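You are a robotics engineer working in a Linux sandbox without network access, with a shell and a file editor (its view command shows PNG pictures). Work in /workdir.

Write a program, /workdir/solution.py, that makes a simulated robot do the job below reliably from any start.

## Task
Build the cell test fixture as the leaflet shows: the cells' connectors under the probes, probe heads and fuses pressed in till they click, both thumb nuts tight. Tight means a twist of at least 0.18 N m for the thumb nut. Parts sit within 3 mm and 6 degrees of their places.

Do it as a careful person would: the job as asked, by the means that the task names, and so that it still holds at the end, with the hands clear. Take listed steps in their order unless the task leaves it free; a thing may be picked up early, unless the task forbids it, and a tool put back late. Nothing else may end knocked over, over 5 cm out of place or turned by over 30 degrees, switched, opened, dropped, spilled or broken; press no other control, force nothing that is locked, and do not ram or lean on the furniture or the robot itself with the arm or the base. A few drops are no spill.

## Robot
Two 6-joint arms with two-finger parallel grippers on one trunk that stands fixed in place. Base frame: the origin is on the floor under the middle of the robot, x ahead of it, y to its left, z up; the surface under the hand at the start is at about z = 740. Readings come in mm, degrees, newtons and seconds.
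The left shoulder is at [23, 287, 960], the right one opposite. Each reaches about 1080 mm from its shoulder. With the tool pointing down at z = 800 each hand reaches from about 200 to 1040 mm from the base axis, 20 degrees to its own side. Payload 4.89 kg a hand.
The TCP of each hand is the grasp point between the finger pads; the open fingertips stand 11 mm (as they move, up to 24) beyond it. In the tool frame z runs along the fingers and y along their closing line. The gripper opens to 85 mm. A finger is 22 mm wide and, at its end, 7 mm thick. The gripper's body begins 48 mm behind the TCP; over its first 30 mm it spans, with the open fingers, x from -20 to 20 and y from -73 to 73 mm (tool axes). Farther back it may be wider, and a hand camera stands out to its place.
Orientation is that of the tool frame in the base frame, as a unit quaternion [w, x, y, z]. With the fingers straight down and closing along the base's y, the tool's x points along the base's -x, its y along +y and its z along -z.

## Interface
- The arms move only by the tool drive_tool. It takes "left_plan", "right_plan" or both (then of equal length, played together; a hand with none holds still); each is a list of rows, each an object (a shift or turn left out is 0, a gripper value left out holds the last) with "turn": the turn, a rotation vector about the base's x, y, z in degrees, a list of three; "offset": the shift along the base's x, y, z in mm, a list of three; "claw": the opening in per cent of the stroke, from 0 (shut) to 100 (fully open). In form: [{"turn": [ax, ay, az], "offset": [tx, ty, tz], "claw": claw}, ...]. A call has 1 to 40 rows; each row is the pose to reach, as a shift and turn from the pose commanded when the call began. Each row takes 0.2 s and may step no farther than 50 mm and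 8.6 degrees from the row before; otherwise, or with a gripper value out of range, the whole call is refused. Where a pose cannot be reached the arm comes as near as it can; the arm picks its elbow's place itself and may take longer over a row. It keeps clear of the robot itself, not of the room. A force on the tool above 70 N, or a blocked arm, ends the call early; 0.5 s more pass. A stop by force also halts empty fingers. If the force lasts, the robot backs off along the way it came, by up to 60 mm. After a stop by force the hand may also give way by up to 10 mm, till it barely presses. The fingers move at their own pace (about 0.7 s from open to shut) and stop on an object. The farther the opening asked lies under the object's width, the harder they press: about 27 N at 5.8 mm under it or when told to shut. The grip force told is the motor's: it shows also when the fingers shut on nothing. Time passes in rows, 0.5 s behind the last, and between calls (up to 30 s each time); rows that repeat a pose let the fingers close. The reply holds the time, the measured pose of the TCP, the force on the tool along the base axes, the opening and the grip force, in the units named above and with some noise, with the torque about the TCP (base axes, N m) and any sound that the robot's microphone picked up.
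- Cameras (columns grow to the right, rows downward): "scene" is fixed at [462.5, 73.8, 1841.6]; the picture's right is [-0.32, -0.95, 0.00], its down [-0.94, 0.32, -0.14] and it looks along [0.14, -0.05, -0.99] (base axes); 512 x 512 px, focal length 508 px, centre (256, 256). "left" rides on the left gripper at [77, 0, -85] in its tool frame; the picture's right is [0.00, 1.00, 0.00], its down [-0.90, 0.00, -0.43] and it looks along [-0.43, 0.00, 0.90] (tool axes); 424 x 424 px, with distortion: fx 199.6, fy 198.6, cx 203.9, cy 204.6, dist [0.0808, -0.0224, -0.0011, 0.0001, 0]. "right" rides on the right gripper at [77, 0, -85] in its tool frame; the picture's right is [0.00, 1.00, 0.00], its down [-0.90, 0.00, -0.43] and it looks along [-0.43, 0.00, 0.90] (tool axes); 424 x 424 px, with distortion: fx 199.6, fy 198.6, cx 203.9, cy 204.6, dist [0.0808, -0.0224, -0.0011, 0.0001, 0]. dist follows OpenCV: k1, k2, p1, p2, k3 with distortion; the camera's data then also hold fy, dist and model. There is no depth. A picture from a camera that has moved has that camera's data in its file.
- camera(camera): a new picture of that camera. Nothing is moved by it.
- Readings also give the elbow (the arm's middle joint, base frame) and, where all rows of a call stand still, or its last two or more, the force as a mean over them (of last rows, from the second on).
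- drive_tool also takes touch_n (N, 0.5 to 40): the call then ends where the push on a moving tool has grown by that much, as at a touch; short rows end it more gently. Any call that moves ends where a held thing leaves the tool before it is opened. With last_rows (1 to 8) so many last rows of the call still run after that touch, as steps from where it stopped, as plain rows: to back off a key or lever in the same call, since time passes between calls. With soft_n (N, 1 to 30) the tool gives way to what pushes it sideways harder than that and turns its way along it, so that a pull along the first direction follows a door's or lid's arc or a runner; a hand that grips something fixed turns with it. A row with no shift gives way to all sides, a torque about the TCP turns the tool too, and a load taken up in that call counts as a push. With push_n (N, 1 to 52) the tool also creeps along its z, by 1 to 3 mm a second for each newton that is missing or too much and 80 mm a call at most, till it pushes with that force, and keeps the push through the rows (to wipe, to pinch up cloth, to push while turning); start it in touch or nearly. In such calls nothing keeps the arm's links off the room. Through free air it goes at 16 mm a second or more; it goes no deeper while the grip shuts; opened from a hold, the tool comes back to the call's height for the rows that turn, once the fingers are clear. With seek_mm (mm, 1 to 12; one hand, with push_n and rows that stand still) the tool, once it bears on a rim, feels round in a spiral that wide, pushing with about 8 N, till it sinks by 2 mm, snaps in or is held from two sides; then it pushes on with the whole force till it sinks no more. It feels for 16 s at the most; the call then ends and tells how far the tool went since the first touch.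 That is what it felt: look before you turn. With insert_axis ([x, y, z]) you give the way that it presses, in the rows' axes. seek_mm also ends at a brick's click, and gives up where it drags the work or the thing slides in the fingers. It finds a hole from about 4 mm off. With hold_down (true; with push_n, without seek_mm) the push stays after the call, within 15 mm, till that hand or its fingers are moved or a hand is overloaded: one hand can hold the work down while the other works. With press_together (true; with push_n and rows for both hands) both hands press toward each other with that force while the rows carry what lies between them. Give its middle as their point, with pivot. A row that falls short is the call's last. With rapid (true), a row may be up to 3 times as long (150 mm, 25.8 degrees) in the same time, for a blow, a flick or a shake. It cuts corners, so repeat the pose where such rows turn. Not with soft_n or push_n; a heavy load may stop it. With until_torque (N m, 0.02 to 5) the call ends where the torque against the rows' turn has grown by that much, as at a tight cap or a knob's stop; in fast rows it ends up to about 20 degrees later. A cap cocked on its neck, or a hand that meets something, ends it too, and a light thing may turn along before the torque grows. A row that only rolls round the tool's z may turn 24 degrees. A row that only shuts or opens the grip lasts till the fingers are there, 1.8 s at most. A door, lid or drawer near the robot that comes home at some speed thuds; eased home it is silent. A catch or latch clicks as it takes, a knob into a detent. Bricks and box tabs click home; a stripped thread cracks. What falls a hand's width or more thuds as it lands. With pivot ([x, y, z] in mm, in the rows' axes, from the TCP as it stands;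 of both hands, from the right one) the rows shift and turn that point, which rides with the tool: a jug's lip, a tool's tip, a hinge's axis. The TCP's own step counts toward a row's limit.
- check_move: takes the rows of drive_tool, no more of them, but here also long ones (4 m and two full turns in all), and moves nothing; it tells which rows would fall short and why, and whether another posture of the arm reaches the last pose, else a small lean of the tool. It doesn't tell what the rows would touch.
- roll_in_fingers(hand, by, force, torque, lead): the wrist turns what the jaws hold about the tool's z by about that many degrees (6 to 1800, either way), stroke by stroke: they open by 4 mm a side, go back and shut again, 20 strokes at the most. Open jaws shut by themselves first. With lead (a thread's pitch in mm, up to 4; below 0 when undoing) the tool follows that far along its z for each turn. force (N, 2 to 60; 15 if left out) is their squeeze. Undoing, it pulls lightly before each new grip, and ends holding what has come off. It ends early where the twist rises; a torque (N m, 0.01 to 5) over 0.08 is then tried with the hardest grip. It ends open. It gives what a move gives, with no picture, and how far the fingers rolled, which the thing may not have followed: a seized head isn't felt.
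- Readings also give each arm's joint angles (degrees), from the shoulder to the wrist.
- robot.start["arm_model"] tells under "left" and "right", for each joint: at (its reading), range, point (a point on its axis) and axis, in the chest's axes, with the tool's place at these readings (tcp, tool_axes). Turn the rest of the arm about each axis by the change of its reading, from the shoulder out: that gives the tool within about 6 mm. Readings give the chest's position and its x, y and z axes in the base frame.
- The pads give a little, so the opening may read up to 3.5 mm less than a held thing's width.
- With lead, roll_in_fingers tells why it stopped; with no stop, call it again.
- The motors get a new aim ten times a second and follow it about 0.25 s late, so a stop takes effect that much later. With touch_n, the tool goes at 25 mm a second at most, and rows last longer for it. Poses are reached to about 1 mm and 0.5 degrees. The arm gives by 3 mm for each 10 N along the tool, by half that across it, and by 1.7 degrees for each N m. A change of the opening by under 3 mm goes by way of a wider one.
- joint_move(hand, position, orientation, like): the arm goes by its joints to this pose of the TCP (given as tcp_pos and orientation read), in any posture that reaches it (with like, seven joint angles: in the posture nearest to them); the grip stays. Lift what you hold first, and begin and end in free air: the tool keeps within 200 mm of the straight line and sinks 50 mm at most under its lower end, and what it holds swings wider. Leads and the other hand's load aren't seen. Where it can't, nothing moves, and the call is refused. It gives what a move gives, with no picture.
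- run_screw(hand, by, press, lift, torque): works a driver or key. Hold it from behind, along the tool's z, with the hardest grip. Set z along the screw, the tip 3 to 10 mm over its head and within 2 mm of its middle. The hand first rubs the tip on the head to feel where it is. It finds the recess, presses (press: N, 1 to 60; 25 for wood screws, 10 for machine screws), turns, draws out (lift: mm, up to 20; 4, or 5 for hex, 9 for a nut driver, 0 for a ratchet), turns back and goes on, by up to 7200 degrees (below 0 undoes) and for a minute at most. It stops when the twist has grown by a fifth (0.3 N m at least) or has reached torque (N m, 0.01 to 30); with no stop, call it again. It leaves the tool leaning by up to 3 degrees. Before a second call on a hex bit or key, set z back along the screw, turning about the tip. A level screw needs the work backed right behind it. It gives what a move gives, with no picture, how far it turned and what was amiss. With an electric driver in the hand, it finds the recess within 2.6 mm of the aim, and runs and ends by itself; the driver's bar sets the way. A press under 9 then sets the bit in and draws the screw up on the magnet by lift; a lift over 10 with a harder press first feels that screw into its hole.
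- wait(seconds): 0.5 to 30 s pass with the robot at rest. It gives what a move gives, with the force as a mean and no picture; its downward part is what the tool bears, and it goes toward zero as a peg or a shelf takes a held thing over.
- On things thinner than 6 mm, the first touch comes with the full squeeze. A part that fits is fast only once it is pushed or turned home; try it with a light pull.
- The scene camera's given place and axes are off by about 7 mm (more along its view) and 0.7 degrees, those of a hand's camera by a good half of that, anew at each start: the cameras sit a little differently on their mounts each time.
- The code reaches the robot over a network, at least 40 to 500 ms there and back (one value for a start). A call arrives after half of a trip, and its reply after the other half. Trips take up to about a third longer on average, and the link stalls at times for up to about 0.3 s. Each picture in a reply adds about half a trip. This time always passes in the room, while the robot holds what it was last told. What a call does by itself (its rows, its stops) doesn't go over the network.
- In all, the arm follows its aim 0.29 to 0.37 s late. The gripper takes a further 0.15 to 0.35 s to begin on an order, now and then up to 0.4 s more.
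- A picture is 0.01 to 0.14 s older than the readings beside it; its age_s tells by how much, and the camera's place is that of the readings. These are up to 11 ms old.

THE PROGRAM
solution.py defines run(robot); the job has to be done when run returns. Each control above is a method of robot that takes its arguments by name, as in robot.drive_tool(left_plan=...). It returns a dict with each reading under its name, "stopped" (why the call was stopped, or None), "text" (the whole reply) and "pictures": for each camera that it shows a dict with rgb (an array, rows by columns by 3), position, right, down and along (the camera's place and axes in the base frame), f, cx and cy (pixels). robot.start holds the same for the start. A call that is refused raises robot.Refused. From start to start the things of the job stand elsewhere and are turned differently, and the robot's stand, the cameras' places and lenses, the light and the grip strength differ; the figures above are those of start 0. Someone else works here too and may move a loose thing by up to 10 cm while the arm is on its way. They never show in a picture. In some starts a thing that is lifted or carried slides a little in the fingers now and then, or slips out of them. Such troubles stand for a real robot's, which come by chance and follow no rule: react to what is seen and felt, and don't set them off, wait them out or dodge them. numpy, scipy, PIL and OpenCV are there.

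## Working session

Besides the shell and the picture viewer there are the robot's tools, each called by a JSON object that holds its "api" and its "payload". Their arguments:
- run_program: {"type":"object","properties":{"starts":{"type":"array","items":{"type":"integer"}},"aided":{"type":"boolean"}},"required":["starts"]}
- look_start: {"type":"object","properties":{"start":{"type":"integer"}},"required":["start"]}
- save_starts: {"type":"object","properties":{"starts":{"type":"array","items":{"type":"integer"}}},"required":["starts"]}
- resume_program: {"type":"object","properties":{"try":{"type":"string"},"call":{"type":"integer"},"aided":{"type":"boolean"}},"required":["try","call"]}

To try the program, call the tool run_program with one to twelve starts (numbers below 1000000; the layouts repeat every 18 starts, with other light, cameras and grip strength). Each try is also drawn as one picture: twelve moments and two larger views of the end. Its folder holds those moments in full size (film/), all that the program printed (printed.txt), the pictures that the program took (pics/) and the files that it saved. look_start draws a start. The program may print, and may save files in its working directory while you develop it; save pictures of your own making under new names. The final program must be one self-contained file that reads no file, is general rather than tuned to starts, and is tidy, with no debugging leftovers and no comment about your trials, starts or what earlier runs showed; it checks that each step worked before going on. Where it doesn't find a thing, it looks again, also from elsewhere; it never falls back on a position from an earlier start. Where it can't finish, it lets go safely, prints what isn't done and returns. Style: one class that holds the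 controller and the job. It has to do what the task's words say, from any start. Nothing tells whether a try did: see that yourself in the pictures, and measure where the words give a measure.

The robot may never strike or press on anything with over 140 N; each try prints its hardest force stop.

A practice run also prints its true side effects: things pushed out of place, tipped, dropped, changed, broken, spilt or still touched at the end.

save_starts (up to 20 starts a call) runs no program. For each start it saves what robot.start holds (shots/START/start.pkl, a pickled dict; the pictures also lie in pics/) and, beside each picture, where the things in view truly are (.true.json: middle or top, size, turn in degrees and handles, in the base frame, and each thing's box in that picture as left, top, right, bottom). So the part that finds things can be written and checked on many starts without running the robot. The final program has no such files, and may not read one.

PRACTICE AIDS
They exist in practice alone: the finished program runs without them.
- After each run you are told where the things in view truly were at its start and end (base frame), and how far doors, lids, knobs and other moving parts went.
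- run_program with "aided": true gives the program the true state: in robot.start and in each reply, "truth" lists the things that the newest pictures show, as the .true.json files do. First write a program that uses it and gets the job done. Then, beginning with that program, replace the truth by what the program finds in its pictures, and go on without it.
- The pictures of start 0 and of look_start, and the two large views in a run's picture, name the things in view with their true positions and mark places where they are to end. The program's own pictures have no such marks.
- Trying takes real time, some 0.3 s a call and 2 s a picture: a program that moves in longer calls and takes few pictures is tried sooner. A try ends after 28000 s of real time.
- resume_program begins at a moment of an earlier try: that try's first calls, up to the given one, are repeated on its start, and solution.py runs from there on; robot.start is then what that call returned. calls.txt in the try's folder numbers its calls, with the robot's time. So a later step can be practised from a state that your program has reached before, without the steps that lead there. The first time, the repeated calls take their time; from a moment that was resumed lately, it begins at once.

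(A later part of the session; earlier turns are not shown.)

```bash
cd /workdir && ls && wc -l src/*.py && cat build.py && cat src/a_geometry.py src/b_parts.py
```

```text
build.py
pics
runs
shots
solution.py
src
start0
tmp
  216 src/a_geometry.py
  207 src/b_parts.py
  409 src/c_vision.py
   59 src/d_arms.py
  897 src/e_job.py
 1788 total
import sys,glob
src='\n\n'.join(open(f).read() for f in sorted(glob.glob('/workdir/src/*.py')))
if 'debug' in sys.argv[1:]: src+='\n\n'+open('/workdir/tmp/debug.py').read()
for a in sys.argv[1:]:
    if ':' in a: r,n=a.split(':'); src+=f'\n_RESUME = ({r!r}, {int(n)})\n'
    if a.endswith('.py'): src+='\n'+open('/workdir/tmp/'+a).read()
open('/workdir/solution.py','w').write(src)
"""Builds the cell test fixture with two arms, guided by their hand cameras and force readings.

Lengths are in mm and angles in degrees. A pose is a 4 x 4 matrix. A thing's own frame has its
origin in the middle of its underside.
"""
import re
from collections import namedtuple
from functools import cache
from itertools import chain, islice, product
from types import SimpleNamespace

import cv2
import numpy as np
from scipy.ndimage import map_coordinates
from scipy.spatial.transform import Rotation

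# ---------------------------------------------------------------- poses


def shift(x=0.0, y=0.0, z=0.0):
    pose = np.eye(4)
    pose[:3, 3] = x, y, z
    return pose


def turn(x=0.0, y=0.0, z=0.0):
    pose = np.eye(4)
    pose[:3, :3] = cv2.Rodrigues(np.radians([x, y, z], dtype=float))[0]
    return pose


def motion(values):
    return shift(*values[:3]) @ turn(*values[3:6])


def inverse(pose):
    return np.linalg.inv(pose)


def carry(pose, points):
    return np.asarray(points) @ pose[:3, :3].T + pose[:3, 3]


def turn_between(start, end):
    return Rotation.from_matrix(end[:3, :3] @ start[:3, :3].T).as_rotvec(degrees=True)


def between(start, end, share):
    pose = turn(*share * turn_between(start, end)) @ start
    pose[:3, 3] = start[:3, 3] + share * (end - start)[:3, 3]
    return pose


def yaw_of(pose):
    return np.degrees(np.arctan2(pose[1, 0], pose[0, 0]))


def tilt_of(axis):
    return np.degrees(np.arccos(np.clip(axis[2], -1, 1)))


def length(vector):
    return np.linalg.norm(vector, axis=-1)


def wrapped(angle):
    return (angle + 180.0) % 360.0 - 180.0


# ---------------------------------------------------------------- shapes
# A shape is a list of upright blocks. A block with no height is a mark on a surface.

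Block = namedtuple("Block", "round x y wide deep foot top tone")


def box(x, y, wide, deep, foot, top, tone=None):
    return Block(False, x, y, wide, deep, foot, top, tone)


def disc(x, y, across, foot, top, tone=None):
    return Block(True, x, y, across, across, foot, top, tone)


def solids(blocks):
    return [block for block in blocks if block.top > block.foot]


def skin(block, step):
    """Points all over a block's surface, at most step apart."""
    size = np.array([block.wide, block.deep, block.top - block.foot])
    counts = np.maximum(np.ceil(size / step).astype(int) + 1, [5, 5, 2] if block.round else 2)
    unit = np.array(list(product(*(np.linspace(-1, 1, count) for count in counts))))
    unit = unit[np.abs(unit).max(1) == 1]
    if block.round:
        flat = unit[:, :2]
        flat *= (np.abs(flat).max(1) / np.maximum(length(flat), 1e-9))[:, None]
    return unit * size / 2 + [block.x, block.y, (block.top + block.foot) / 2]


def facets(blocks, step):
    """Patches all over a shape's surface: their middles, their areas as normals, and their tones."""
    points, areas = [], []
    for block in solids(blocks):
        size = np.array([block.wide, block.deep, block.top - block.foot])
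        counts = np.ceil(size / step).astype(int)
        for axis, sign in product(range(3), (1, -1)):
            ranges = [[sign] if index == axis else (2 * np.arange(count) + 1) / count - 1
                      for index, count in enumerate(counts)]
            unit = np.array(list(product(*ranges)))
            normals = np.tile(sign * np.eye(3)[axis], (len(unit), 1))
            if block.round:
                flat = unit[:, :2]
                flat *= (np.abs(flat).max(1) / np.maximum(length(flat), 1e-9))[:, None]
                normals = np.pi / 4 * (normals if axis == 2 else unit * [1, 1, 0])
            points.append(unit * size / 2 + [block.x, block.y, (block.top + block.foot) / 2])
            areas.append(normals * size.prod() / size[axis] / len(unit))
    points, areas = np.concatenate(points), np.concatenate(areas)
    outer = gaps_to(blocks, points + 0.1 * areas / length(areas)[:, None]) > 0
    tones = np.full(len(points), None)
    for block in blocks:
        tones[gaps_to([block._replace(top=block.top + 0.01)], points) < 0.02] = block.tone
    return points[outer], areas[outer], tones[outer]


@cache
def hull(block):
    return skin(block, 60)


def gaps_to(blocks, points):
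    """How far each point is from a shape; below zero where it lies inside."""
    gaps = np.full(len(points), np.inf)
    for block in solids(blocks):
        half = np.array([block.wide, block.deep, block.top - block.foot]) / 2
        offset = np.abs(points - [block.x, block.y, (block.top + block.foot) / 2])
        if block.round:
            offset[:, 0], offset[:, 1] = length(offset[:, :2]), 0
        beyond = offset - half
        gaps = np.minimum(gaps, length(np.maximum(beyond, 0)) + np.minimum(beyond.max(1), 0))
    return gaps


def distance(blocks, points):
    return gaps_to(blocks, points).min() if len(points) else np.inf


def joined(pairs):
    return tuple(np.concatenate(column) for column in zip(*pairs))


def line(start, end, step):
    """Points along a straight edge, clear of its ends, and the way that it runs at each."""
    span = length(end - start)
    count = max(1, int((span - 1.5) / step))
    share = (0.75 + (np.arange(count) + 0.5) / count * (span - 1.5)) / span
    return start + share[:, None] * (end - start), np.tile((end - start) / span, (count, 1))


def rim(block, z, step):
    """Points round a block at height z, and the way that the edge runs at each."""
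    a, b = block.wide / 2, block.deep / 2
    if block.round:
        angle = np.linspace(0, 2 * np.pi, max(12, int(2 * np.pi * a / step)), endpoint=False)
        flat = a * np.c_[np.cos(angle), np.sin(angle)]
        ways = np.c_[-np.sin(angle), np.cos(angle), 0 * angle]
        return np.c_[flat + [block.x, block.y], 0 * angle + z], ways
    corners = np.array([[-a, -b, 0], [a, -b, 0], [a, b, 0], [-a, b, 0]]) + [block.x, block.y, z]
    return joined(line(p, q, step) for p, q in zip(corners, np.roll(corners, -1, 0)))


def hidden(points, eye, blocks, margin):
    """Which points lie behind one of the blocks, these grown by margin, as seen from eye."""
    ray = eye - points
    ray[np.abs(ray) < 1e-9] = 1e-9
    result = np.zeros(len(points), bool)
    for block in solids(blocks):
        half = np.array([block.wide, block.deep, block.top - block.foot]) / 2 + margin
        start = points - [block.x, block.y, (block.top + block.foot) / 2]
        one, two = (-half - start) / ray, (half - start) / ray
        enter, leave = np.minimum(one, two), np.maximum(one, two)
        if block.round:
            square = (ray[:, :2] ** 2).sum(1)
            middle = -(ray[:, :2] * start[:, :2]).sum(1) / square
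            inside = middle ** 2 - ((start[:, :2] ** 2).sum(1) - half[0] ** 2) / square
            span = np.sign(inside) * np.sqrt(np.abs(inside))
            enter[:, :2], leave[:, :2] = (middle - span)[:, None], (middle + span)[:, None]
        result |= np.maximum(enter.max(1), 0) < np.minimum(leave.min(1), 1)
    return result


def face_edges(blocks, eye, step):
    """The edges round those level faces of a shape that are turned toward eye."""
    return joined(rim(block, block.top if eye[2] > 0 else block.foot, step) for block in blocks)


def outline_edges(blocks, eye, step):
    """The edges that bound a shape as seen from eye, and those of its marks."""
    found = []
    for block in solids(blocks):
        found += [rim(block, block.top, step), rim(block, block.foot, step)]
        if block.round:
            away = eye[:2] - [block.x, block.y]
            spread = np.arccos(min(1.0, block.wide / 2 / max(length(away), 1e-6)))
            angle = np.arctan2(away[1], away[0]) + np.array([spread, -spread])
            uprights = block.wide / 2 * np.c_[np.cos(angle), np.sin(angle)]
        else:
            uprights = np.array(list(product((-0.5, 0.5), repeat=2))) * [block.wide, block.deep]
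        for x, y in uprights + [block.x, block.y]:
            found.append(line(np.array([x, y, block.foot]), np.array([x, y, block.top]), step))
    points, ways = joined(found)
    aside = np.cross(points - eye, ways)
    aside *= 0.2 / np.maximum(length(aside), 1e-9)[:, None]
    inner = [hidden(eye + 2 * (points + side * aside - eye), eye, blocks, 0) for side in (1, -1)]
    bounding = ~(inner[0] & inner[1])
    marks = [rim(block, block.top, step) for block in blocks if block.top == block.foot]
    return joined([(points[bounding], ways[bounding]), *marks])
# ---------------------------------------------------------------- the fixture and its parts

PLATE = 18.0
POST_X, POST_Y, POST_TOP = 90.0, 42.5, 72.0
WINDOW_X = 34.0
SOCKET_XS, SOCKET_Y, SOCKET_TOP = (40.0, 82.0), -44.5, 33.0
NEST_FLOOR = 9.0
HEAD_POCKETS, FUSE_POCKETS = (-75, 25), (-25, 75)
CELL_REST_X, CELL_REST_TOP = 43.0, 14.0
SIGNS = (1, -1)
STROKE = 85.0
ON_END, ON_FACE, ON_TOP = turn(y=90), turn(x=90), turn(x=180)

# A way to hold a part: the direction that the fingers close along, the width there, the height of
# the grip, how far it lies from the part's middle, how low the fingertips may go, what it costs.
Grip = namedtuple("Grip", "direction width z along low cost", defaults=(0, 1.5, 0))


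def spread_out(grip, *distances):
    """A grip, and the same at these distances to either side of it."""
    return [grip] + [grip._replace(along=side * along, cost=along / 3)
                     for along in distances for side in SIGNS]


def shallow(grips):
    """These grips, and the same with the fingertips held higher."""
    return grips + [grip._replace(low=grip.low + 3.5, cost=grip.cost + 10) for grip in grips]


def make_kind(name, blocks, symmetry, grips=(), falls=(), by_outline=False, reversible=False):
    """A kind of thing.

    symmetry: the turn after which it looks the same, 0 if it is round.
    falls: the turns that take it from upright to the other stances in which it can rest.
    by_outline: whether its flanks look like its top, so that only its outline can be measured.
    reversible: whether either end may be its top.
    """
    step = max(6.0, max(block.deep for block in blocks) / 20)
    body = np.concatenate([skin(block, step) for block in solids(blocks)])
    body = body[gaps_to(blocks, body) > -1]
    return SimpleNamespace(
        name=name, blocks=blocks, symmetry=symmetry, grips=grips, stances=(np.eye(4), *falls),
        by_outline=by_outline, reversible=reversible, body=body, height=body[:, 2].max(),
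        middle=np.array([0, 0, body[:, 2].mean()]), radius=length(body[:, :2]).max())


def nest_kind(name, deep, hole_y, tone):
    wide, wall, corner, top = 48.5, 3.2, 17, 14.4
    blocks = [box(0, 0, wide, deep, 0, NEST_FLOOR, tone)]
    for end in SIGNS:
        blocks += [box(0, end * (deep - wall) / 2, wide, wall, NEST_FLOOR, top, tone),
                   *(disc(0, end * hole_y, 6.8, z, z) for z in (0, NEST_FLOOR))]
        blocks += [box(side * (wide - wall) / 2, end * (deep - corner) / 2, wall, corner,
                       NEST_FLOOR, top, tone) for side in SIGNS]
    grips = spread_out(Grip(0, wide, 4.5), deep / 2 - 12)
    if deep < STROKE - 14:
        grips.append(Grip(90, deep, 4.5, cost=10))
    return make_kind(name, blocks, 180, shallow(grips), [ON_TOP])


def cell_kind(name, long, wide):
    flap, top = 15.0, 4.9
    blocks = [box(-flap / 2, 0, long - flap, wide, 0, top, "foil"),
              box((long - flap) / 2, 0, flap, wide - 0.8, 0.5, 3.1, "foil"),
              box(long / 2 - 28.3, 8.0, 21.3, 13.2, top, top, "label"),
              box(long / 2 - 10.4, -11.2, 4.4, 7.3, top, top, "brass")]
    grips = spread_out(Grip(90, wide + 0.6, 1.6, low=-0.6), long / 2 - flap - 2)
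    return make_kind(name, blocks, 360, grips, [ON_TOP], by_outline=True)


def ring_kind(name, across, height, grip_z, tone, hole_tone, by_outline):
    blocks = [disc(0, 0, across, 0, height, tone),
              *(disc(0, 0, 8.6, z, z, hole_tone) for z in (0, height))]
    return make_kind(name, blocks, 0, [Grip(90, across, grip_z)], [ON_END], by_outline, True)


def plug_kind(name, blocks):
    cap = blocks[0]
    grips = [Grip(90, cap.deep + 0.6, cap.top - 8, low=cap.foot),
             Grip(0, cap.wide + 0.6, cap.top - 8, low=cap.foot, cost=5)]
    return make_kind(name, blocks, 180, grips, [ON_END, ON_FACE, ON_TOP], by_outline=True)


BASE = make_kind("base", [
    box(0, 0, 219.6, 134.7, 0, PLATE, "brown"),
    box(-50, -58.5, 95.6, 12.3, PLATE, PLATE, "white"),
    box(61, -47.5, 86, 30, PLATE, SOCKET_TOP, "dark"),
    *(box(x, SOCKET_Y, 20.8, 8.8, SOCKET_TOP, SOCKET_TOP) for x in SOCKET_XS),
    *(box(x, -58.1, 24.2, 8.3, SOCKET_TOP, SOCKET_TOP, tone)
      for x, tone in zip(SOCKET_XS, ("red", "yellow"))),
    *(disc(side * POST_X, POST_Y, 4, PLATE, POST_TOP) for side in SIGNS),
    *(disc(x, y, 3, PLATE, 24.7)
      for x, y in ((-45, 39.5), (-45, -20.5), (22.6, 39.5), (22.6, 9.5))),
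], 360)
LONG_NEST = nest_kind("long nest", 99.3, 30, "white")
SHORT_NEST = nest_kind("short nest", 69.4, 15, "violet")
LONG_CELL = cell_kind("long cell", 86.7, 36.4)
SHORT_CELL = cell_kind("short cell", 56.8, 37.3)
SLEEVE = ring_kind("sleeve", 18, 26, 18, "brass", "bore", by_outline=True)
BUSH = ring_kind("bush", 22, 10, 5, "white", "gap", by_outline=False)
BAR = make_kind("bar", [
    box(0, 0, 208, 27.9, 0, 10, "white"), box(0, 0, 24.8, 21.5, 10, 17.4, "dark"),
    *(disc(side * POST_X, 0, 9.4, z, z) for side in SIGNS for z in (0, 10)),
    *(box(side * WINDOW_X, 0, 18.8, 14.9, z, z, "gap") for side in SIGNS for z in (0, 10)),
], 180, [*shallow(spread_out(Grip(90, 28, 5), 30, 60)), Grip(0, 25, 14, low=11.5, cost=15)],
    [ON_TOP])
HEAD = plug_kind("probe head", [
    box(0, 0, 25, 19.2, 23.3, 37.6, "green"), box(0, 0, 15.8, 11.8, 7.8, 23.3, "green"),
    box(0, 0, 6, 2, 0, 7.8)])
RED_FUSE, YELLOW_FUSE = (
    plug_kind(f"{tone} fuse", [box(0, 0, 25.6, 11.7, 13.9, 29.4, tone),
                               box(0, 0, 18.2, 5.9, 2.1, 13.9, tone), box(0, 0, 15, 2, 0, 2.1)])
    for tone in ("red", "yellow"))
NUT = make_kind("thumb nut", [disc(0, 0, 27.2, 10, 19.6, "dark"), disc(0, 0, 17.3, 0, 10, "dark")],
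                0, [Grip(90, 28, 15)], [ON_END, ON_TOP], by_outline=True)
HOLDER = make_kind("parts holder", [
    box(0, 0, 210, 44, 0, 26, "white"),
    *(box(x, 0, 19.5, 15.4, 26, 26, "gap") for x in HEAD_POCKETS),
    *(box(x, 0, 21.4, 9.6, 26, 26, "gap") for x in FUSE_POCKETS),
], 360)
CELL_REST = make_kind("cell rest", [
    box(0, 0, 170, 100, 0, 4, "white"),
    box(CELL_REST_X, 0, 22, 80, 4, CELL_REST_TOP, "white"),
    box(-CELL_REST_X, 0, 22, 52, 4, CELL_REST_TOP, "white"),
    box(CELL_REST_X, 0, 37, 88, CELL_REST_TOP, CELL_REST_TOP, "foil"),
    box(-CELL_REST_X, 0, 38, 58, CELL_REST_TOP, CELL_REST_TOP, "foil"),
], 360)
LEAFLET = make_kind("leaflet", [
    box(40, 0, 80, 420, 0, 0, "paper"), box(45, -135, 50, 90, 0, 0, "brown"),
    box(100, 0, 40, 440, 0, 0, "any"),
    *(box((193 + x) / 2, 0, 193 - x, 420, x * 1.73, x * 1.73 + 26.5) for x in np.arange(10) * 15.3),
], 360)


def is_large(kind):
    return kind.radius > 25


def alike(kind, pose):
    """The poses that differ from this one only by the thing's symmetry.

    Of a round thing that does not stand upright, the first has its y axis level.
    """
    if not kind.symmetry and abs(pose[2, 2]) < 0.99:
        pose = pose @ turn(z=np.degrees(np.arctan2(pose[2, 1], pose[2, 0])))
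    ends = [pose, pose @ shift(z=kind.height) @ ON_TOP] if kind.reversible else [pose]
    return [end @ turn(z=yaw) for end in ends for yaw in range(0, 360, kind.symmetry or 30)]


def nearest(kind, pose, other):
    """Of the poses alike to one, that which is turned least from the other."""
    return max(alike(kind, pose), key=lambda pose: np.trace(pose[:3, :3].T @ other[:3, :3]))


def apart(kind, one, two):
    """By how much a thing is shifted and turned between two poses, its symmetry aside."""
    two = nearest(kind, two, one)
    angle = length(turn_between(one, two)) if kind.symmetry else tilt_of(two[:3, 2] @ one[:3, :3])
    return np.array([length(carry(one, kind.middle) - carry(two, kind.middle)), angle])


def rested(kind, pose):
    """The pose, shifted so that the thing stands on the level z = 0, over the origin."""
    return shift(*-carry(pose, kind.middle)[:2], -carry(pose, kind.body)[:, 2].min()) @ pose


def levelled(kind, pose):
    """The pose with the thing tipped, about its middle, into the stance that is nearest to it."""
    ups = [(stance @ other)[2, :3] for stance in kind.stances for other in alike(kind, np.eye(4))]
    if not kind.symmetry:
        ups.append(pose[2, :3] * [1, 1, 0] / max(length(pose[2, :2]), 1e-9))
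    up = pose[:3, :3] @ max(ups, key=lambda up: up @ pose[2, :3])
    axis, middle = np.cross(up, [0, 0, 1]), shift(*carry(pose, kind.middle))
    return middle @ turn(*axis * tilt_of(up) / max(length(axis), 1e-9)) @ inverse(middle) @ pose


# ---------------------------------------------------------------- the hands

DOWN = turn(y=180)
PAD_HALF = 11.0


def fingertip(opening):
    """How far the fingertips stand beyond the TCP at this opening."""
    return np.interp(opening, [0, 12, 28, 48, 66, 85], [23.8, 24.2, 23.8, 21.1, 17.2, 10.6])


def hand_shape(opening):
    """The gripper in its tool frame, without the camera."""
    tip, half = fingertip(opening), opening / 2
    blocks = [disc(0, 0, 76, -135, -68)]
    for side in SIGNS:
        for wide, inner, outer, start, end in (
                (22, half, half + 7.5, 0, 19), (22, half, half + 13, 19, 38),
                (28, half, half + 22, 36, 44), (28, half, half + 31, 44, 62),
                (40, half - 4, half + 12, 40, 62), (40, 0, half / 2 + 45, 62, 100)):
            blocks.append(box(0, side * (inner + outer) / 2, wide, outer - inner,
                              tip - end, tip - start))
    return blocks


def lowest_of_hand(pose, opening):
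    return min(carry(pose, hull(block))[:, 2].min() for block in hand_shape(opening))


CAMERA_SHAPE = [box(66, 0, 76, 50, -125, -68), disc(0, 0, 100, -290, -130)]
CAMERA_CORNERS = np.concatenate([hull(block) for block in CAMERA_SHAPE])
```

```bash
cd /workdir && cat src/c_vision.py
```

```text
# ---------------------------------------------------------------- pictures

SWATCHES = {"table": (52, 103, 155), "violet": (62, 106, 196), "brown": (150, 108, 73),
            "green": (77, 168, 102), "scarlet": (208, 68, 66), "pink": (235, 140, 138),
            "gold": (230, 200, 75), "straw": (250, 232, 130), "white": (150, 150, 150)}
BLENDS = {"red": {"scarlet": 1, "pink": 1}, "yellow": {"gold": 1, "straw": 1},
          "brass": {"yellow": 1, "brown": 1, "white": 0.3}, "bore": {"brown": 1, "dark": 1}}
TELLTALES = {"brass": "yellow", "bore": "yellow", "foil": "dark", "label": "white"}
LOOKALIKES = {"brass": ("yellow",), "yellow": ("brass",), "foil": ("dark",), "dark": ("foil", "gap"),
              "white": ("label",), "label": ("white",)}
UNSEEN = 0.3
FOUND = 0.3
FAINT, FAIR, CLEAR = 0.45, 0.55, 0.75


def chroma(colours):
    logs = np.log(colours / colours.mean(-1, keepdims=True) + 0.1)
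    return logs - logs.mean(-1, keepdims=True)


def tones_of(rgb):
    """Each pixel's share (0 to 255) in each tone. The table's blue tells the light and the cast."""
    rgb = cv2.GaussianBlur(np.float32(rgb), (0, 0), 0.6) + 1
    red, green, blue = np.moveaxis(rgb, -1, 0)
    table = rgb[(blue > 1.25 * green) & (green > 1.4 * red) & (blue > 60)]
    if len(table) > 3000:
        rgb = rgb * SWATCHES["table"] / np.median(table, 0)
    swatches = chroma(np.array(list(SWATCHES.values())) + 4.0)
    unlike = ((chroma(rgb + 4)[..., None, :] - swatches) ** 2).sum(-1)
    shares = np.exp((unlike.min(-1, keepdims=True) - unlike) / 0.008)
    tones = dict(zip(SWATCHES, np.moveaxis(shares / shares.sum(-1, keepdims=True), -1, 0)))
    grey, brightness = tones["white"], rgb.mean(-1)
    tones["white"] = grey * np.interp(brightness, [105, 135], [0, 1])
    tones["dark"] = grey * np.interp(brightness, [105, 135], [1, 0])
    tones["foil"] = grey * np.interp(brightness, [90, 220], [1, 0])
    tones["label"] = grey - tones["foil"]
    tones["paper"] = 1 - tones["table"]
    for name, blend in BLENDS.items():
        tones[name] = sum(share * tones[tone] for tone, share in blend.items())
    return {name: np.uint8(255 * shares.clip(0, 1) + 0.5) for name, shares in tones.items()}


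def given_pose(picture):
    axes = np.array([picture["right"], picture["down"], picture["along"]], float).T
    pose = shift(*picture["position"])
    pose[:3, :3] = Rotation.from_matrix(axes).as_matrix()
    return pose


def make_view(picture, given, mount, blockers):
    """A picture with its camera. mount corrects the camera's given pose; blockers hide things."""
    rgb = np.asarray(picture["rgb"], np.uint8)
    return SimpleNamespace(
        rgb=rgb, tones=tones_of(rgb), given=given, mount=mount, blockers=blockers,
        focal=np.array([picture["f"], picture.get("fy", picture["f"])]),
        centre=np.array([picture["cx"], picture["cy"]]), dist=picture.get("dist", np.zeros(5)))


def camera_pose(view, mount=None):
    return view.given @ motion(view.mount if mount is None else mount)


def project(view, points, mount=None):
    return pixels_of(view, carry(inverse(camera_pose(view, mount)), points))


def pixels_of(view, local):
    depth = np.maximum(local[..., 2], 1.0)
    a, b = np.clip(local[..., 0] / depth, -1.5, 1.5), np.clip(local[..., 1] / depth, -1.5, 1.5)
    k1, k2, p1, p2 = map(float, view.dist[:4])
    square = a * a + b * b
    scale = 1 + k1 * square + k2 * square * square
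    return view.centre + view.focal * np.stack(
        [a * scale + 2 * p1 * a * b + p2 * (square + 2 * a * a),
         b * scale + 2 * p2 * a * b + p1 * (square + 2 * b * b)], -1)


def fill(canvas, pixels, value):
    outline = cv2.convexHull(np.round(pixels * 16).astype(np.int32))
    cv2.fillConvexPoly(canvas, outline, value, shift=4)


def free_pixels(view, blockers):
    """The part of a picture that neither the hand nor one of the blockers covers."""
    free = np.ones(view.rgb.shape[:2], np.float32)
    for blocks, pose in [*view.blockers, *blockers]:
        for block in blocks:
            fill(free, project(view, carry(pose, hull(block))), 0)
    return cv2.erode(free, np.ones((3, 3)))


# ---------------------------------------------------------------- finding things by their tones


def ground(views, tones, blockers, middle, span, pitch):
    """Maps of the tones on a level square round middle, as the steepest views show them."""
    half = int(span / pitch / 8 + 1) * 8
    spots, coarse = (np.dstack([*np.meshgrid(steps, steps), np.zeros((len(steps),) * 2)]) + middle
                     for steps in (np.arange(0.5 - half, half) * pitch,
                                   np.arange(4 - half, half, 8) * pitch))
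    total = np.full(spots.shape[:2], 1e-6, np.float32)
    maps = {tone: UNSEEN * total for tone in tones}
    for view in views:
        away = coarse - camera_pose(view)[:3, 3]
        pixels, weight = (cv2.resize(values.astype(np.float32), total.shape) for values in
                          (project(view, coarse), (away[..., 2] / length(away)) ** 8))
        weight *= cv2.remap(free_pixels(view, blockers), pixels, None, cv2.INTER_NEAREST)
        total += weight
        for tone in tones:
            maps[tone] += weight / 255 * cv2.remap(view.tones[tone], pixels, None, cv2.INTER_LINEAR)
    return spots, {tone: shares / total for tone, shares in maps.items()}


def table_outline(views, middle, span):
    """The corners of the table top, as far as the views show it."""
    spots, maps = ground(views, ["table"], [], middle, span, 4)
    blue = cv2.erode((maps["table"] > 0.7).astype(np.uint8), np.ones((5, 5)))
    _, labels, sizes, _ = cv2.connectedComponentsWithStats(blue)
    largest = labels == 1 + sizes[1:, cv2.CC_STAT_AREA].argmax()
    return cv2.convexHull(spots[largest][:, :2].astype(np.float32))[:, 0]


def stencils(kind, pose, eye, pitch):
    """For each tone, the weights that score a thing at this pose on the level z = 0.

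    The tones of its top count for it, and its main tone counts against it just outside its outline.
    """
    blocks = [block for block in kind.blocks if block.tone]
    tones = list(dict.fromkeys(block.tone for block in blocks))
    bodies = [carry(pose, hull(block)) for block in blocks]
    shadows = [(eye + (body - eye) * eye[2] / (eye[2] - body[:, 2:]))[:, :2] for body in bodies]
    uppers = [body[:, 2] > body[:, 2].mean() - 0.01 for body in bodies]
    fine, band = pitch / 3, max(5.5, kind.radius / 20)
    half = int((max(np.abs(shadow).max() for shadow in shadows) + band + 4) / pitch)
    size = 2 * half + 1
    labels = np.full((3 * size,) * 2, 255, np.uint8)
    for index in np.argsort([body[:, 2].max() + 0.01 * number * pose[2, 2]
                             for number, body in enumerate(bodies)]):
        corners = shadows[index] / fine + 3 * half + 1
        fill(labels, corners, 254)
        fill(labels, corners[uppers[index]], tones.index(blocks[index].tone))
    areas = {tone: labels == index for index, tone in enumerate(tones)}
    bare = labels == 255
    outside = cv2.distanceTransform(np.uint8(bare | areas.pop("any", False)), cv2.DIST_L2, 3) * fine
    against = bare & (outside > 1.5) & (outside < 1.5 + band) | areas.pop("gap", False)
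    weights = {tone: area / np.sqrt(area.sum() + 1) for tone, area in areas.items()}
    total = sum(weight.sum() for weight in weights.values())
    weights[tones[0]] -= against * weights[tones[0]].sum() / against.sum()
    return {tone: 9 * cv2.resize(weight / total, (size, size), interpolation=cv2.INTER_AREA)
            for tone, weight in weights.items()}


def search(kind, stance, views, blockers, middle, span, outline):
    """The best score (1 at most) and pose of a thing within span of middle and in the outline.

    stance is how it rests, as its pose on the level of middle when it is not turned.
    """
    pitch = max(1.0, span / 270, min(kind.radius / 36, 3.5), np.sqrt(kind.radius * span) / 55)
    period = kind.symmetry if abs(stance[2, 2]) > 0.98 else 360
    yaws = np.arange(0, max(period, 1), min(15, 90 * pitch / kind.radius))
    level = middle + [0, 0, carry(stance, hull(kind.blocks[0]))[:, 2].max()]
    eye = camera_pose(views[0])[:3, 3] - level if len(views) == 1 else np.array([0, 0, 1e4])
    tones = {block.tone for block in kind.blocks} - {None, "gap", "any"}
    spots, maps = ground(views, tones, blockers, level, span + min(kind.radius, 120) + 10, pitch)
    allowed = np.zeros(spots.shape[:2], np.uint8)
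    fill(allowed, (outline - spots[0, 0, :2]) / pitch, 1)
    barred = (allowed == 0) | (np.abs(spots - level).max(-1) > span)
    best = -np.inf, None
    for yaw in yaws:
        pose = shift(z=middle[2] - level[2]) @ turn(z=yaw) @ stance
        scores = sum(cv2.filter2D(maps[tone], -1, weights)
                     for tone, weights in stencils(kind, pose, eye, pitch).items())
        scores[barred] = -1
        place = np.unravel_index(scores.argmax(), scores.shape)
        if scores[place] > best[0]:
            best = scores[place], shift(*spots[place]) @ pose
    return best


# ---------------------------------------------------------------- measuring things by their edges

# A pose, the share of the thing's edge points that the pictures bear out, and their number.
Match = namedtuple("Match", "pose support count")


def trace(view, kind, pose, reach, blockers):
    """Looks for a thing's edges within reach pixels of where they are expected."""
    eye = camera_pose(view)[:3, 3]
    own_eye = carry(inverse(pose), eye)
    step = max(1.0, 2 * length(own_eye) / view.focal[0])
    by_outline = kind.by_outline or abs(pose[2, 2]) < 0.7
    points, ways = (outline_edges if by_outline else face_edges)(kind.blocks, own_eye, step)
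    placed = carry(pose, points)
    pixels = project(view, placed)
    seen = ~hidden(points, own_eye, kind.blocks, -0.05)
    seen &= ((pixels > reach + 3) & (pixels < view.rgb.shape[0] - reach - 4)).all(1)
    for blocks, where in [*view.blockers, *blockers]:
        back = inverse(where)
        seen &= ~hidden(carry(back, placed), carry(back, eye), blocks, 0.5)
    along = project(view, carry(pose, points + 0.1 * ways)) - pixels
    seen &= length(along) > 0.03 * view.focal[0] / length(placed - eye)
    points, pixels, along = points[seen], pixels[seen], along[seen]
    normals = along[:, ::-1] * [1, -1] / length(along)[:, None]
    steps = np.arange(-reach - 1, reach + 1.01, 0.25)
    spots = pixels[:, None] + steps[:, None] * normals[:, None]
    colours = np.stack([map_coordinates(view.rgb[..., channel], spots.T[::-1], float, 1).T
                        for channel in range(3)], -1)
    slope = length(colours[:, 6:] - colours[:, :-6]) / 1.5
    before, middle, after = slope[:, :-2], slope[:, 1:-1], slope[:, 2:]
    offsets = steps[4:-4]
    merit = np.where((middle >= before) & (middle > after) & (middle > 6),
                     np.sqrt(middle) * np.exp(-(offsets / reach) ** 2), 0)
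    best = np.arange(len(points)), merit.argmax(1)
    bend = np.minimum(before[best] - 2 * middle[best] + after[best], -1e-6)
    offset = offsets[best[1]] + 0.125 * (before[best] - after[best]) / bend
    met = merit[best] > 0
    return SimpleNamespace(
        view=view, sought=len(points), points=points[met], normals=normals[met],
        pixels=(pixels + offset[:, None] * normals)[met],
        weights=np.minimum(middle[best] / 40, 1)[met])


def misses(traces, pose, mount=None):
    """How many pixels each traced edge point lies from the thing at this pose."""
    return np.concatenate([
        ((project(traced.view, carry(pose, traced.points), mount) - traced.pixels)
         * traced.normals).sum(1) for traced in traces])


def adjusted(values, spread, traces, reach, model):
    """Values that lay a thing better on its traced edges, and the misses that are left.

    model gives the thing's pose and the camera's mount for the values, spread their likely size.
    """
    weights = np.concatenate([traced.weights for traced in traces])
    doubt = np.diag(1 / np.square(np.maximum(spread, 1e-3)))
    for _ in range(3):
        errors = misses(traces, *model(values))
        slopes = np.array([(misses(traces, *model(values + nudge)) - errors) / 1e-3
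                           for nudge in 1e-3 * np.eye(len(values))])
        weighted = slopes * weights / (1 + (4 * errors / reach) ** 2)
        values = values - np.linalg.solve(weighted @ slopes.T + doubt,
                                          weighted @ errors + doubt @ values)
    return values, errors


def fit(kind, pose, views, blockers, spread, reaches=(4, 3, 2, 1.5), axes=np.eye(4)):
    """Moves a pose till the thing's edges lie on those seen.

    spread is how far it may be off: three shifts and three turns, along the given axes.
    """
    frame = axes.copy()
    frame[:3, 3] = carry(pose, kind.middle)
    own, change = inverse(frame) @ pose, np.zeros(6)

    def model(values):
        return frame @ motion(values) @ own, None

    for reach in reaches:
        traces = [trace(view, kind, model(change)[0], reach, blockers) for view in views]
        change, errors = adjusted(change, spread, traces, reach, model)
    sought = max(sum(traced.sought for traced in traces), 20)
    return Match(model(change)[0], np.sum(np.abs(errors) < 0.8) / sought, sought)


def best_of(matches):
    return max(matches, key=lambda match: match.support)


def fit_mount(kind, pose, views, outline):
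    """Corrects the mount shared by views from all round a thing on the table. Gives its match."""
    mount = views[0].mount
    seen = np.array([search(kind, np.eye(4), [view], [], pose[:3, 3], 25, outline)[1][:3, 3]
                     for view in views])
    pose = shift(*seen.mean(0) - pose[:3, 3]) @ pose
    mount[:3] += np.mean([(seen.mean(0) - point) @ camera_pose(view)[:3, :3]
                          for point, view in zip(seen, views)], 0)

    def model(values):
        return pose @ shift(*values[6:8]) @ turn(z=values[8]), values[:6]

    change = np.pad(mount, (0, 3))
    for reach in (12, 9, 7, 5, 4, 3, 2, 2, 1.5):
        traces = [trace(view, kind, model(change)[0], reach, []) for view in views]
        change = adjusted(change, [4, 4, 5, 0.5, 0.5, 0.5, 10, 10, 5], traces, reach, model)[0]
        mount[:] = change[:6]
    return fit(kind, model(change)[0], views, [], np.zeros(6), (1.5,))


def shapes_of(things, *but):
    return [(thing.kind.blocks, thing.pose) for thing in things
            if thing.pose is not None and not any(thing is other for other in but)]


# ---------------------------------------------------------------- finding a thing however it lies


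def evidence(view, tone, known):
    """How much each pixel speaks for or against a new thing of this tone among the known things."""
    explained, covered = np.zeros((2, *view.rgb.shape[:2]), np.float32)
    for blocks, pose in known:
        for block in blocks:
            pixels = project(view, carry(pose, hull(block)))
            fill(covered, pixels, 1)
            if block.tone in (None, "paper", tone, *LOOKALIKES.get(tone, ())) and (
                    block.top > block.foot or block.tone != "foil"):
                fill(explained, pixels, 1)
    explained, covered = (cv2.dilate(area, np.ones((5, 5))) for area in (explained, covered))
    shares, telltale = view.tones[tone] / 255, view.tones[TELLTALES.get(tone, tone)] / 255
    values = np.where(covered, telltale * (1 - 0.85 * explained) - (1 - shares) / 2, 2 * shares - 1)
    return np.pad(np.where(free_pixels(view, []), values, -0.05), 1, constant_values=-0.05)


def pose_scorer(kind, views, known):
    """A function that tells, for many poses at once, how many mm2 of the views speak for each."""
    points, areas, tones = facets(kind.blocks, max(3.5, kind.radius / 8))
    names = sorted({tone for tone in tones if tone in views[0].tones})
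    toned = np.isin(tones, names)
    points, areas = np.float32(points[toned].T), np.float32(areas[toned].T)
    layers = np.array([names.index(tone) for tone in tones[toned]])
    maps = [np.float32([evidence(view, tone, known) for tone in names]) for view in views]

    def score(poses, least=-1):
        total = np.zeros(len(poses))
        for (view, values), first in product(zip(views, maps), range(0, len(poses), 200)):
            local = np.float32(inverse(camera_pose(view)) @ poses[first:first + 200])
            sight = -np.einsum("pij,pi->pj", local[:, :3, :3], local[:, :3, 3])
            facing = np.maximum(sight / length(sight)[:, None] @ areas, 0)
            pixels = pixels_of(view, np.swapaxes(local[:, :3, :3] @ points + local[:, :3, 3:], 1, 2))
            columns, rows = np.clip(pixels + 1.5, 0, values.shape[1] - 1).astype(int).T
            total[first:first + 200] += (facing * values[layers, rows.T, columns.T].clip(least)).sum(1)
        return total / len(views)

    return score


def climb(kind, score, poses, sizes, level, random):
    """Improves each pose by random steps of the given sizes. Gives the poses and their scores."""
    middle, spread = kind.middle, kind.body.var(0)
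    corners = np.concatenate([hull(block) for block in solids(kind.blocks)])
    for size in sizes:
        steps = size * random.normal(size=(len(poses), 16, 6)) * random.random((len(poses), 16, 6))
        steps[:, 0] = 0
        shifts, turns = np.hsplit(steps.reshape(-1, 6), 2)
        change = np.tile(np.eye(4), (len(shifts), 1, 1))
        change[:, :3, :3] = Rotation.from_rotvec(turns / np.sqrt(spread.sum() - spread)).as_matrix()
        change[:, :3, 3] = middle + shifts - change[:, :3, :3] @ middle
        trials = np.repeat(poses, 16, 0) @ change
        trials[:, 2, 3] = np.maximum(trials[:, 2, 3], level - (trials[:, 2, :3] @ corners.T).min(1))
        scores = score(trials).reshape(-1, 16)
        poses = trials[16 * np.arange(len(poses)) + scores.argmax(1)]
    return poses, scores.max(1)


def likely_poses(kind, score, place, span):
    """Poses within span of a place on the table that the tones speak for, in every stance."""
    random = np.random.default_rng(0)
    turns = np.array([[turn(z=yaw) @ stance @ shift(*-kind.middle) for yaw in range(0, 360, 30)]
                      for stance in kind.stances])
    count = int(np.clip(100 * (span / kind.radius) ** 2, 3000, 20000))
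    spots = place + random.uniform([-span, -span, 2], [span, span, 70], (count, 3))
    poses = random.choice(turns.reshape(-1, 4, 4), count)
    poses[:, :3, 3] += spots
    promise = score(poses, least=0)
    enough, sizes = 0.3 * promise.max(), np.geomspace(0.25 * kind.radius, 1.5, 9)
    for _ in range(6):
        if promise.max() <= enough:
            return
        spot = spots[promise.argmax()]
        promise[length((spots - spot)[:, :2]) < 12 + kind.radius / 2] = 0
        for seeds in shift(*spot) @ turns:
            poses, scores = climb(kind, score, seeds, sizes, place[2], random)
            poses, scores = climb(kind, score, poses[np.argsort(-scores)[:3]],
                                  np.geomspace(3, 0.4, 12), place[2], random)
            yield from poses[scores > 0]


def unrest(kind, pose, known, level):
    """By how much a thing at this pose would float over what is under it, or sink into it."""
    points = carry(pose, kind.body)
    gaps = np.min([gaps_to(blocks, carry(inverse(where), points)) for blocks, where in known], 0)
    gaps[kind.body[:, 2] < min([grip.low for grip in kind.grips], default=0) - 2] *= 0.2
    return abs(min(gaps.min(), points[:, 2].min() - level))


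def recognise(kind, views, known, place, span, guesses):
    """The pose of a thing near a place that its tones and edges bear out best, if any does."""
    score, middle = pose_scorer(kind, views, known), shift(*kind.middle)
    tried, rated = [], [(0, None)]

    def rate(start, tilt, bonus):
        match = fit(kind, start, views, known, [4, 4, 4, tilt, tilt, 15], (5, 4, 3, 2, 1.5))
        if match.support > FAIR and match.count > 50:
            bonus -= 0.04 * max(0, unrest(kind, match.pose, known, place[2]) - 2.5)
            rated.append((match.count * (match.support + bonus - 0.5)
                          + score(match.pose[None])[0] / 20, match.pose))
        return match

    for pose in (*guesses, *likely_poses(kind, score, place, span)):
        for flip in (np.eye(4), ON_TOP, turn(y=180), turn(z=180)):
            start = pose @ middle @ flip @ inverse(middle)
            if any(all(apart(kind, start, other) < (3, 8)) for other in tried):
                continue
            tried.append(start)
            match = rate(start, 15, 0)
            if match.support < 0.4:
                break
            rate(levelled(kind, match.pose), 0, 0.06)
    return max(rated, key=lambda option: option[0])[1]
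```

```bash
cd /workdir && cat src/d_arms.py
```

```text
# ---------------------------------------------------------------- the arms

SIDES, OTHER = {"left": 1, "right": -1}, {"left": "right", "right": "left"}
ARM_REACH, WRIST_ASIDE, WRIST_LINK, TOOL_LENGTH, JOINT_RADIUS = 805.0, 134.0, 100.0, 242.0, 62.0


def arm_at(shoulder, side, pose):
    """How the arm stands for a tool pose: its heading, its spare reach and its wrist's joints."""
    centre = pose[:3, 3] - TOOL_LENGTH * pose[:3, 2]
    out = centre - shoulder
    aside = np.arcsin(min(1.0, WRIST_ASIDE / length(out[:2])))
    heading = np.arctan2(out[1], out[0]) + side * aside
    across = np.array([-np.sin(heading), np.cos(heading), 0])
    link = np.cross(pose[:3, 2], across)
    first = centre - WRIST_LINK * link / length(link)
    forearm = first + side * WRIST_ASIDE * across
    return SimpleNamespace(heading=np.degrees(heading), joints=np.array([centre, first, forearm]),
                           spare=ARM_REACH - length(forearm - shoulder))


def coordinates(pose, heading):
    """A tool pose as place, lean and spin, the spin within half a turn of the arm's heading."""
    lean = np.cross([0, 0, -1], pose[:3, 2])
    lean *= tilt_of(-pose[:3, 2]) / max(length(lean), 1e-9)
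    spin = yaw_of(turn(*-lean) @ pose @ DOWN)
    return np.r_[pose[:3, 3], lean[:2], heading + wrapped(spin - heading)]


def tool_pose(values):
    return shift(*values[:3]) @ turn(*values[3:5]) @ turn(z=values[5]) @ DOWN


def grasp_on(kind, grip, flip, angle, stances):
    """The tool's pose in a part's frame, as deep as the floor under each of the stances allows.

    The hand is turned by flip about the part's axis, and leans by angle about its closing line.
    """
    middle = carry(turn(z=grip.direction - 90), [grip.along, 0, grip.z])
    axes = turn(z=grip.direction + flip - 90) @ turn(y=angle) @ DOWN
    ups = [stance[2, :3] for stance in stances]
    aside = np.clip(12 * np.mean(ups, 0) @ axes[:3, 0], -6, 6)
    depth = 6.0
    for up in ups:
        floor = (kind.body @ up).min() + (grip.low if up[2] > 0.9 else min(grip.low, 1.5))
        slope = up @ axes[:3, 0]
        room = up @ middle + aside * slope - PAD_HALF * abs(slope) - floor
        depth = min(depth, room / max(-up @ axes[:3, 2], 0.1))
    return shift(*middle) @ axes @ shift(aside, 0, depth - fingertip(grip.width))


def fits_hand(kind, grip, grasp):
    """Whether nothing of a part but what lies between the fingers comes near the hand."""
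    return distance(hand_shape(grip.width + 12), carry(inverse(grasp), kind.body)) > 1


def standoff(kind, grip, grasp):
    """How far the hand must back off from a grasp for its fingertips to be clear of the part."""
    points = carry(inverse(grasp), kind.body)
    return fingertip(grip.width) - points[np.abs(points[:, 0]) < 2 * PAD_HALF, 2].min() + 8
```

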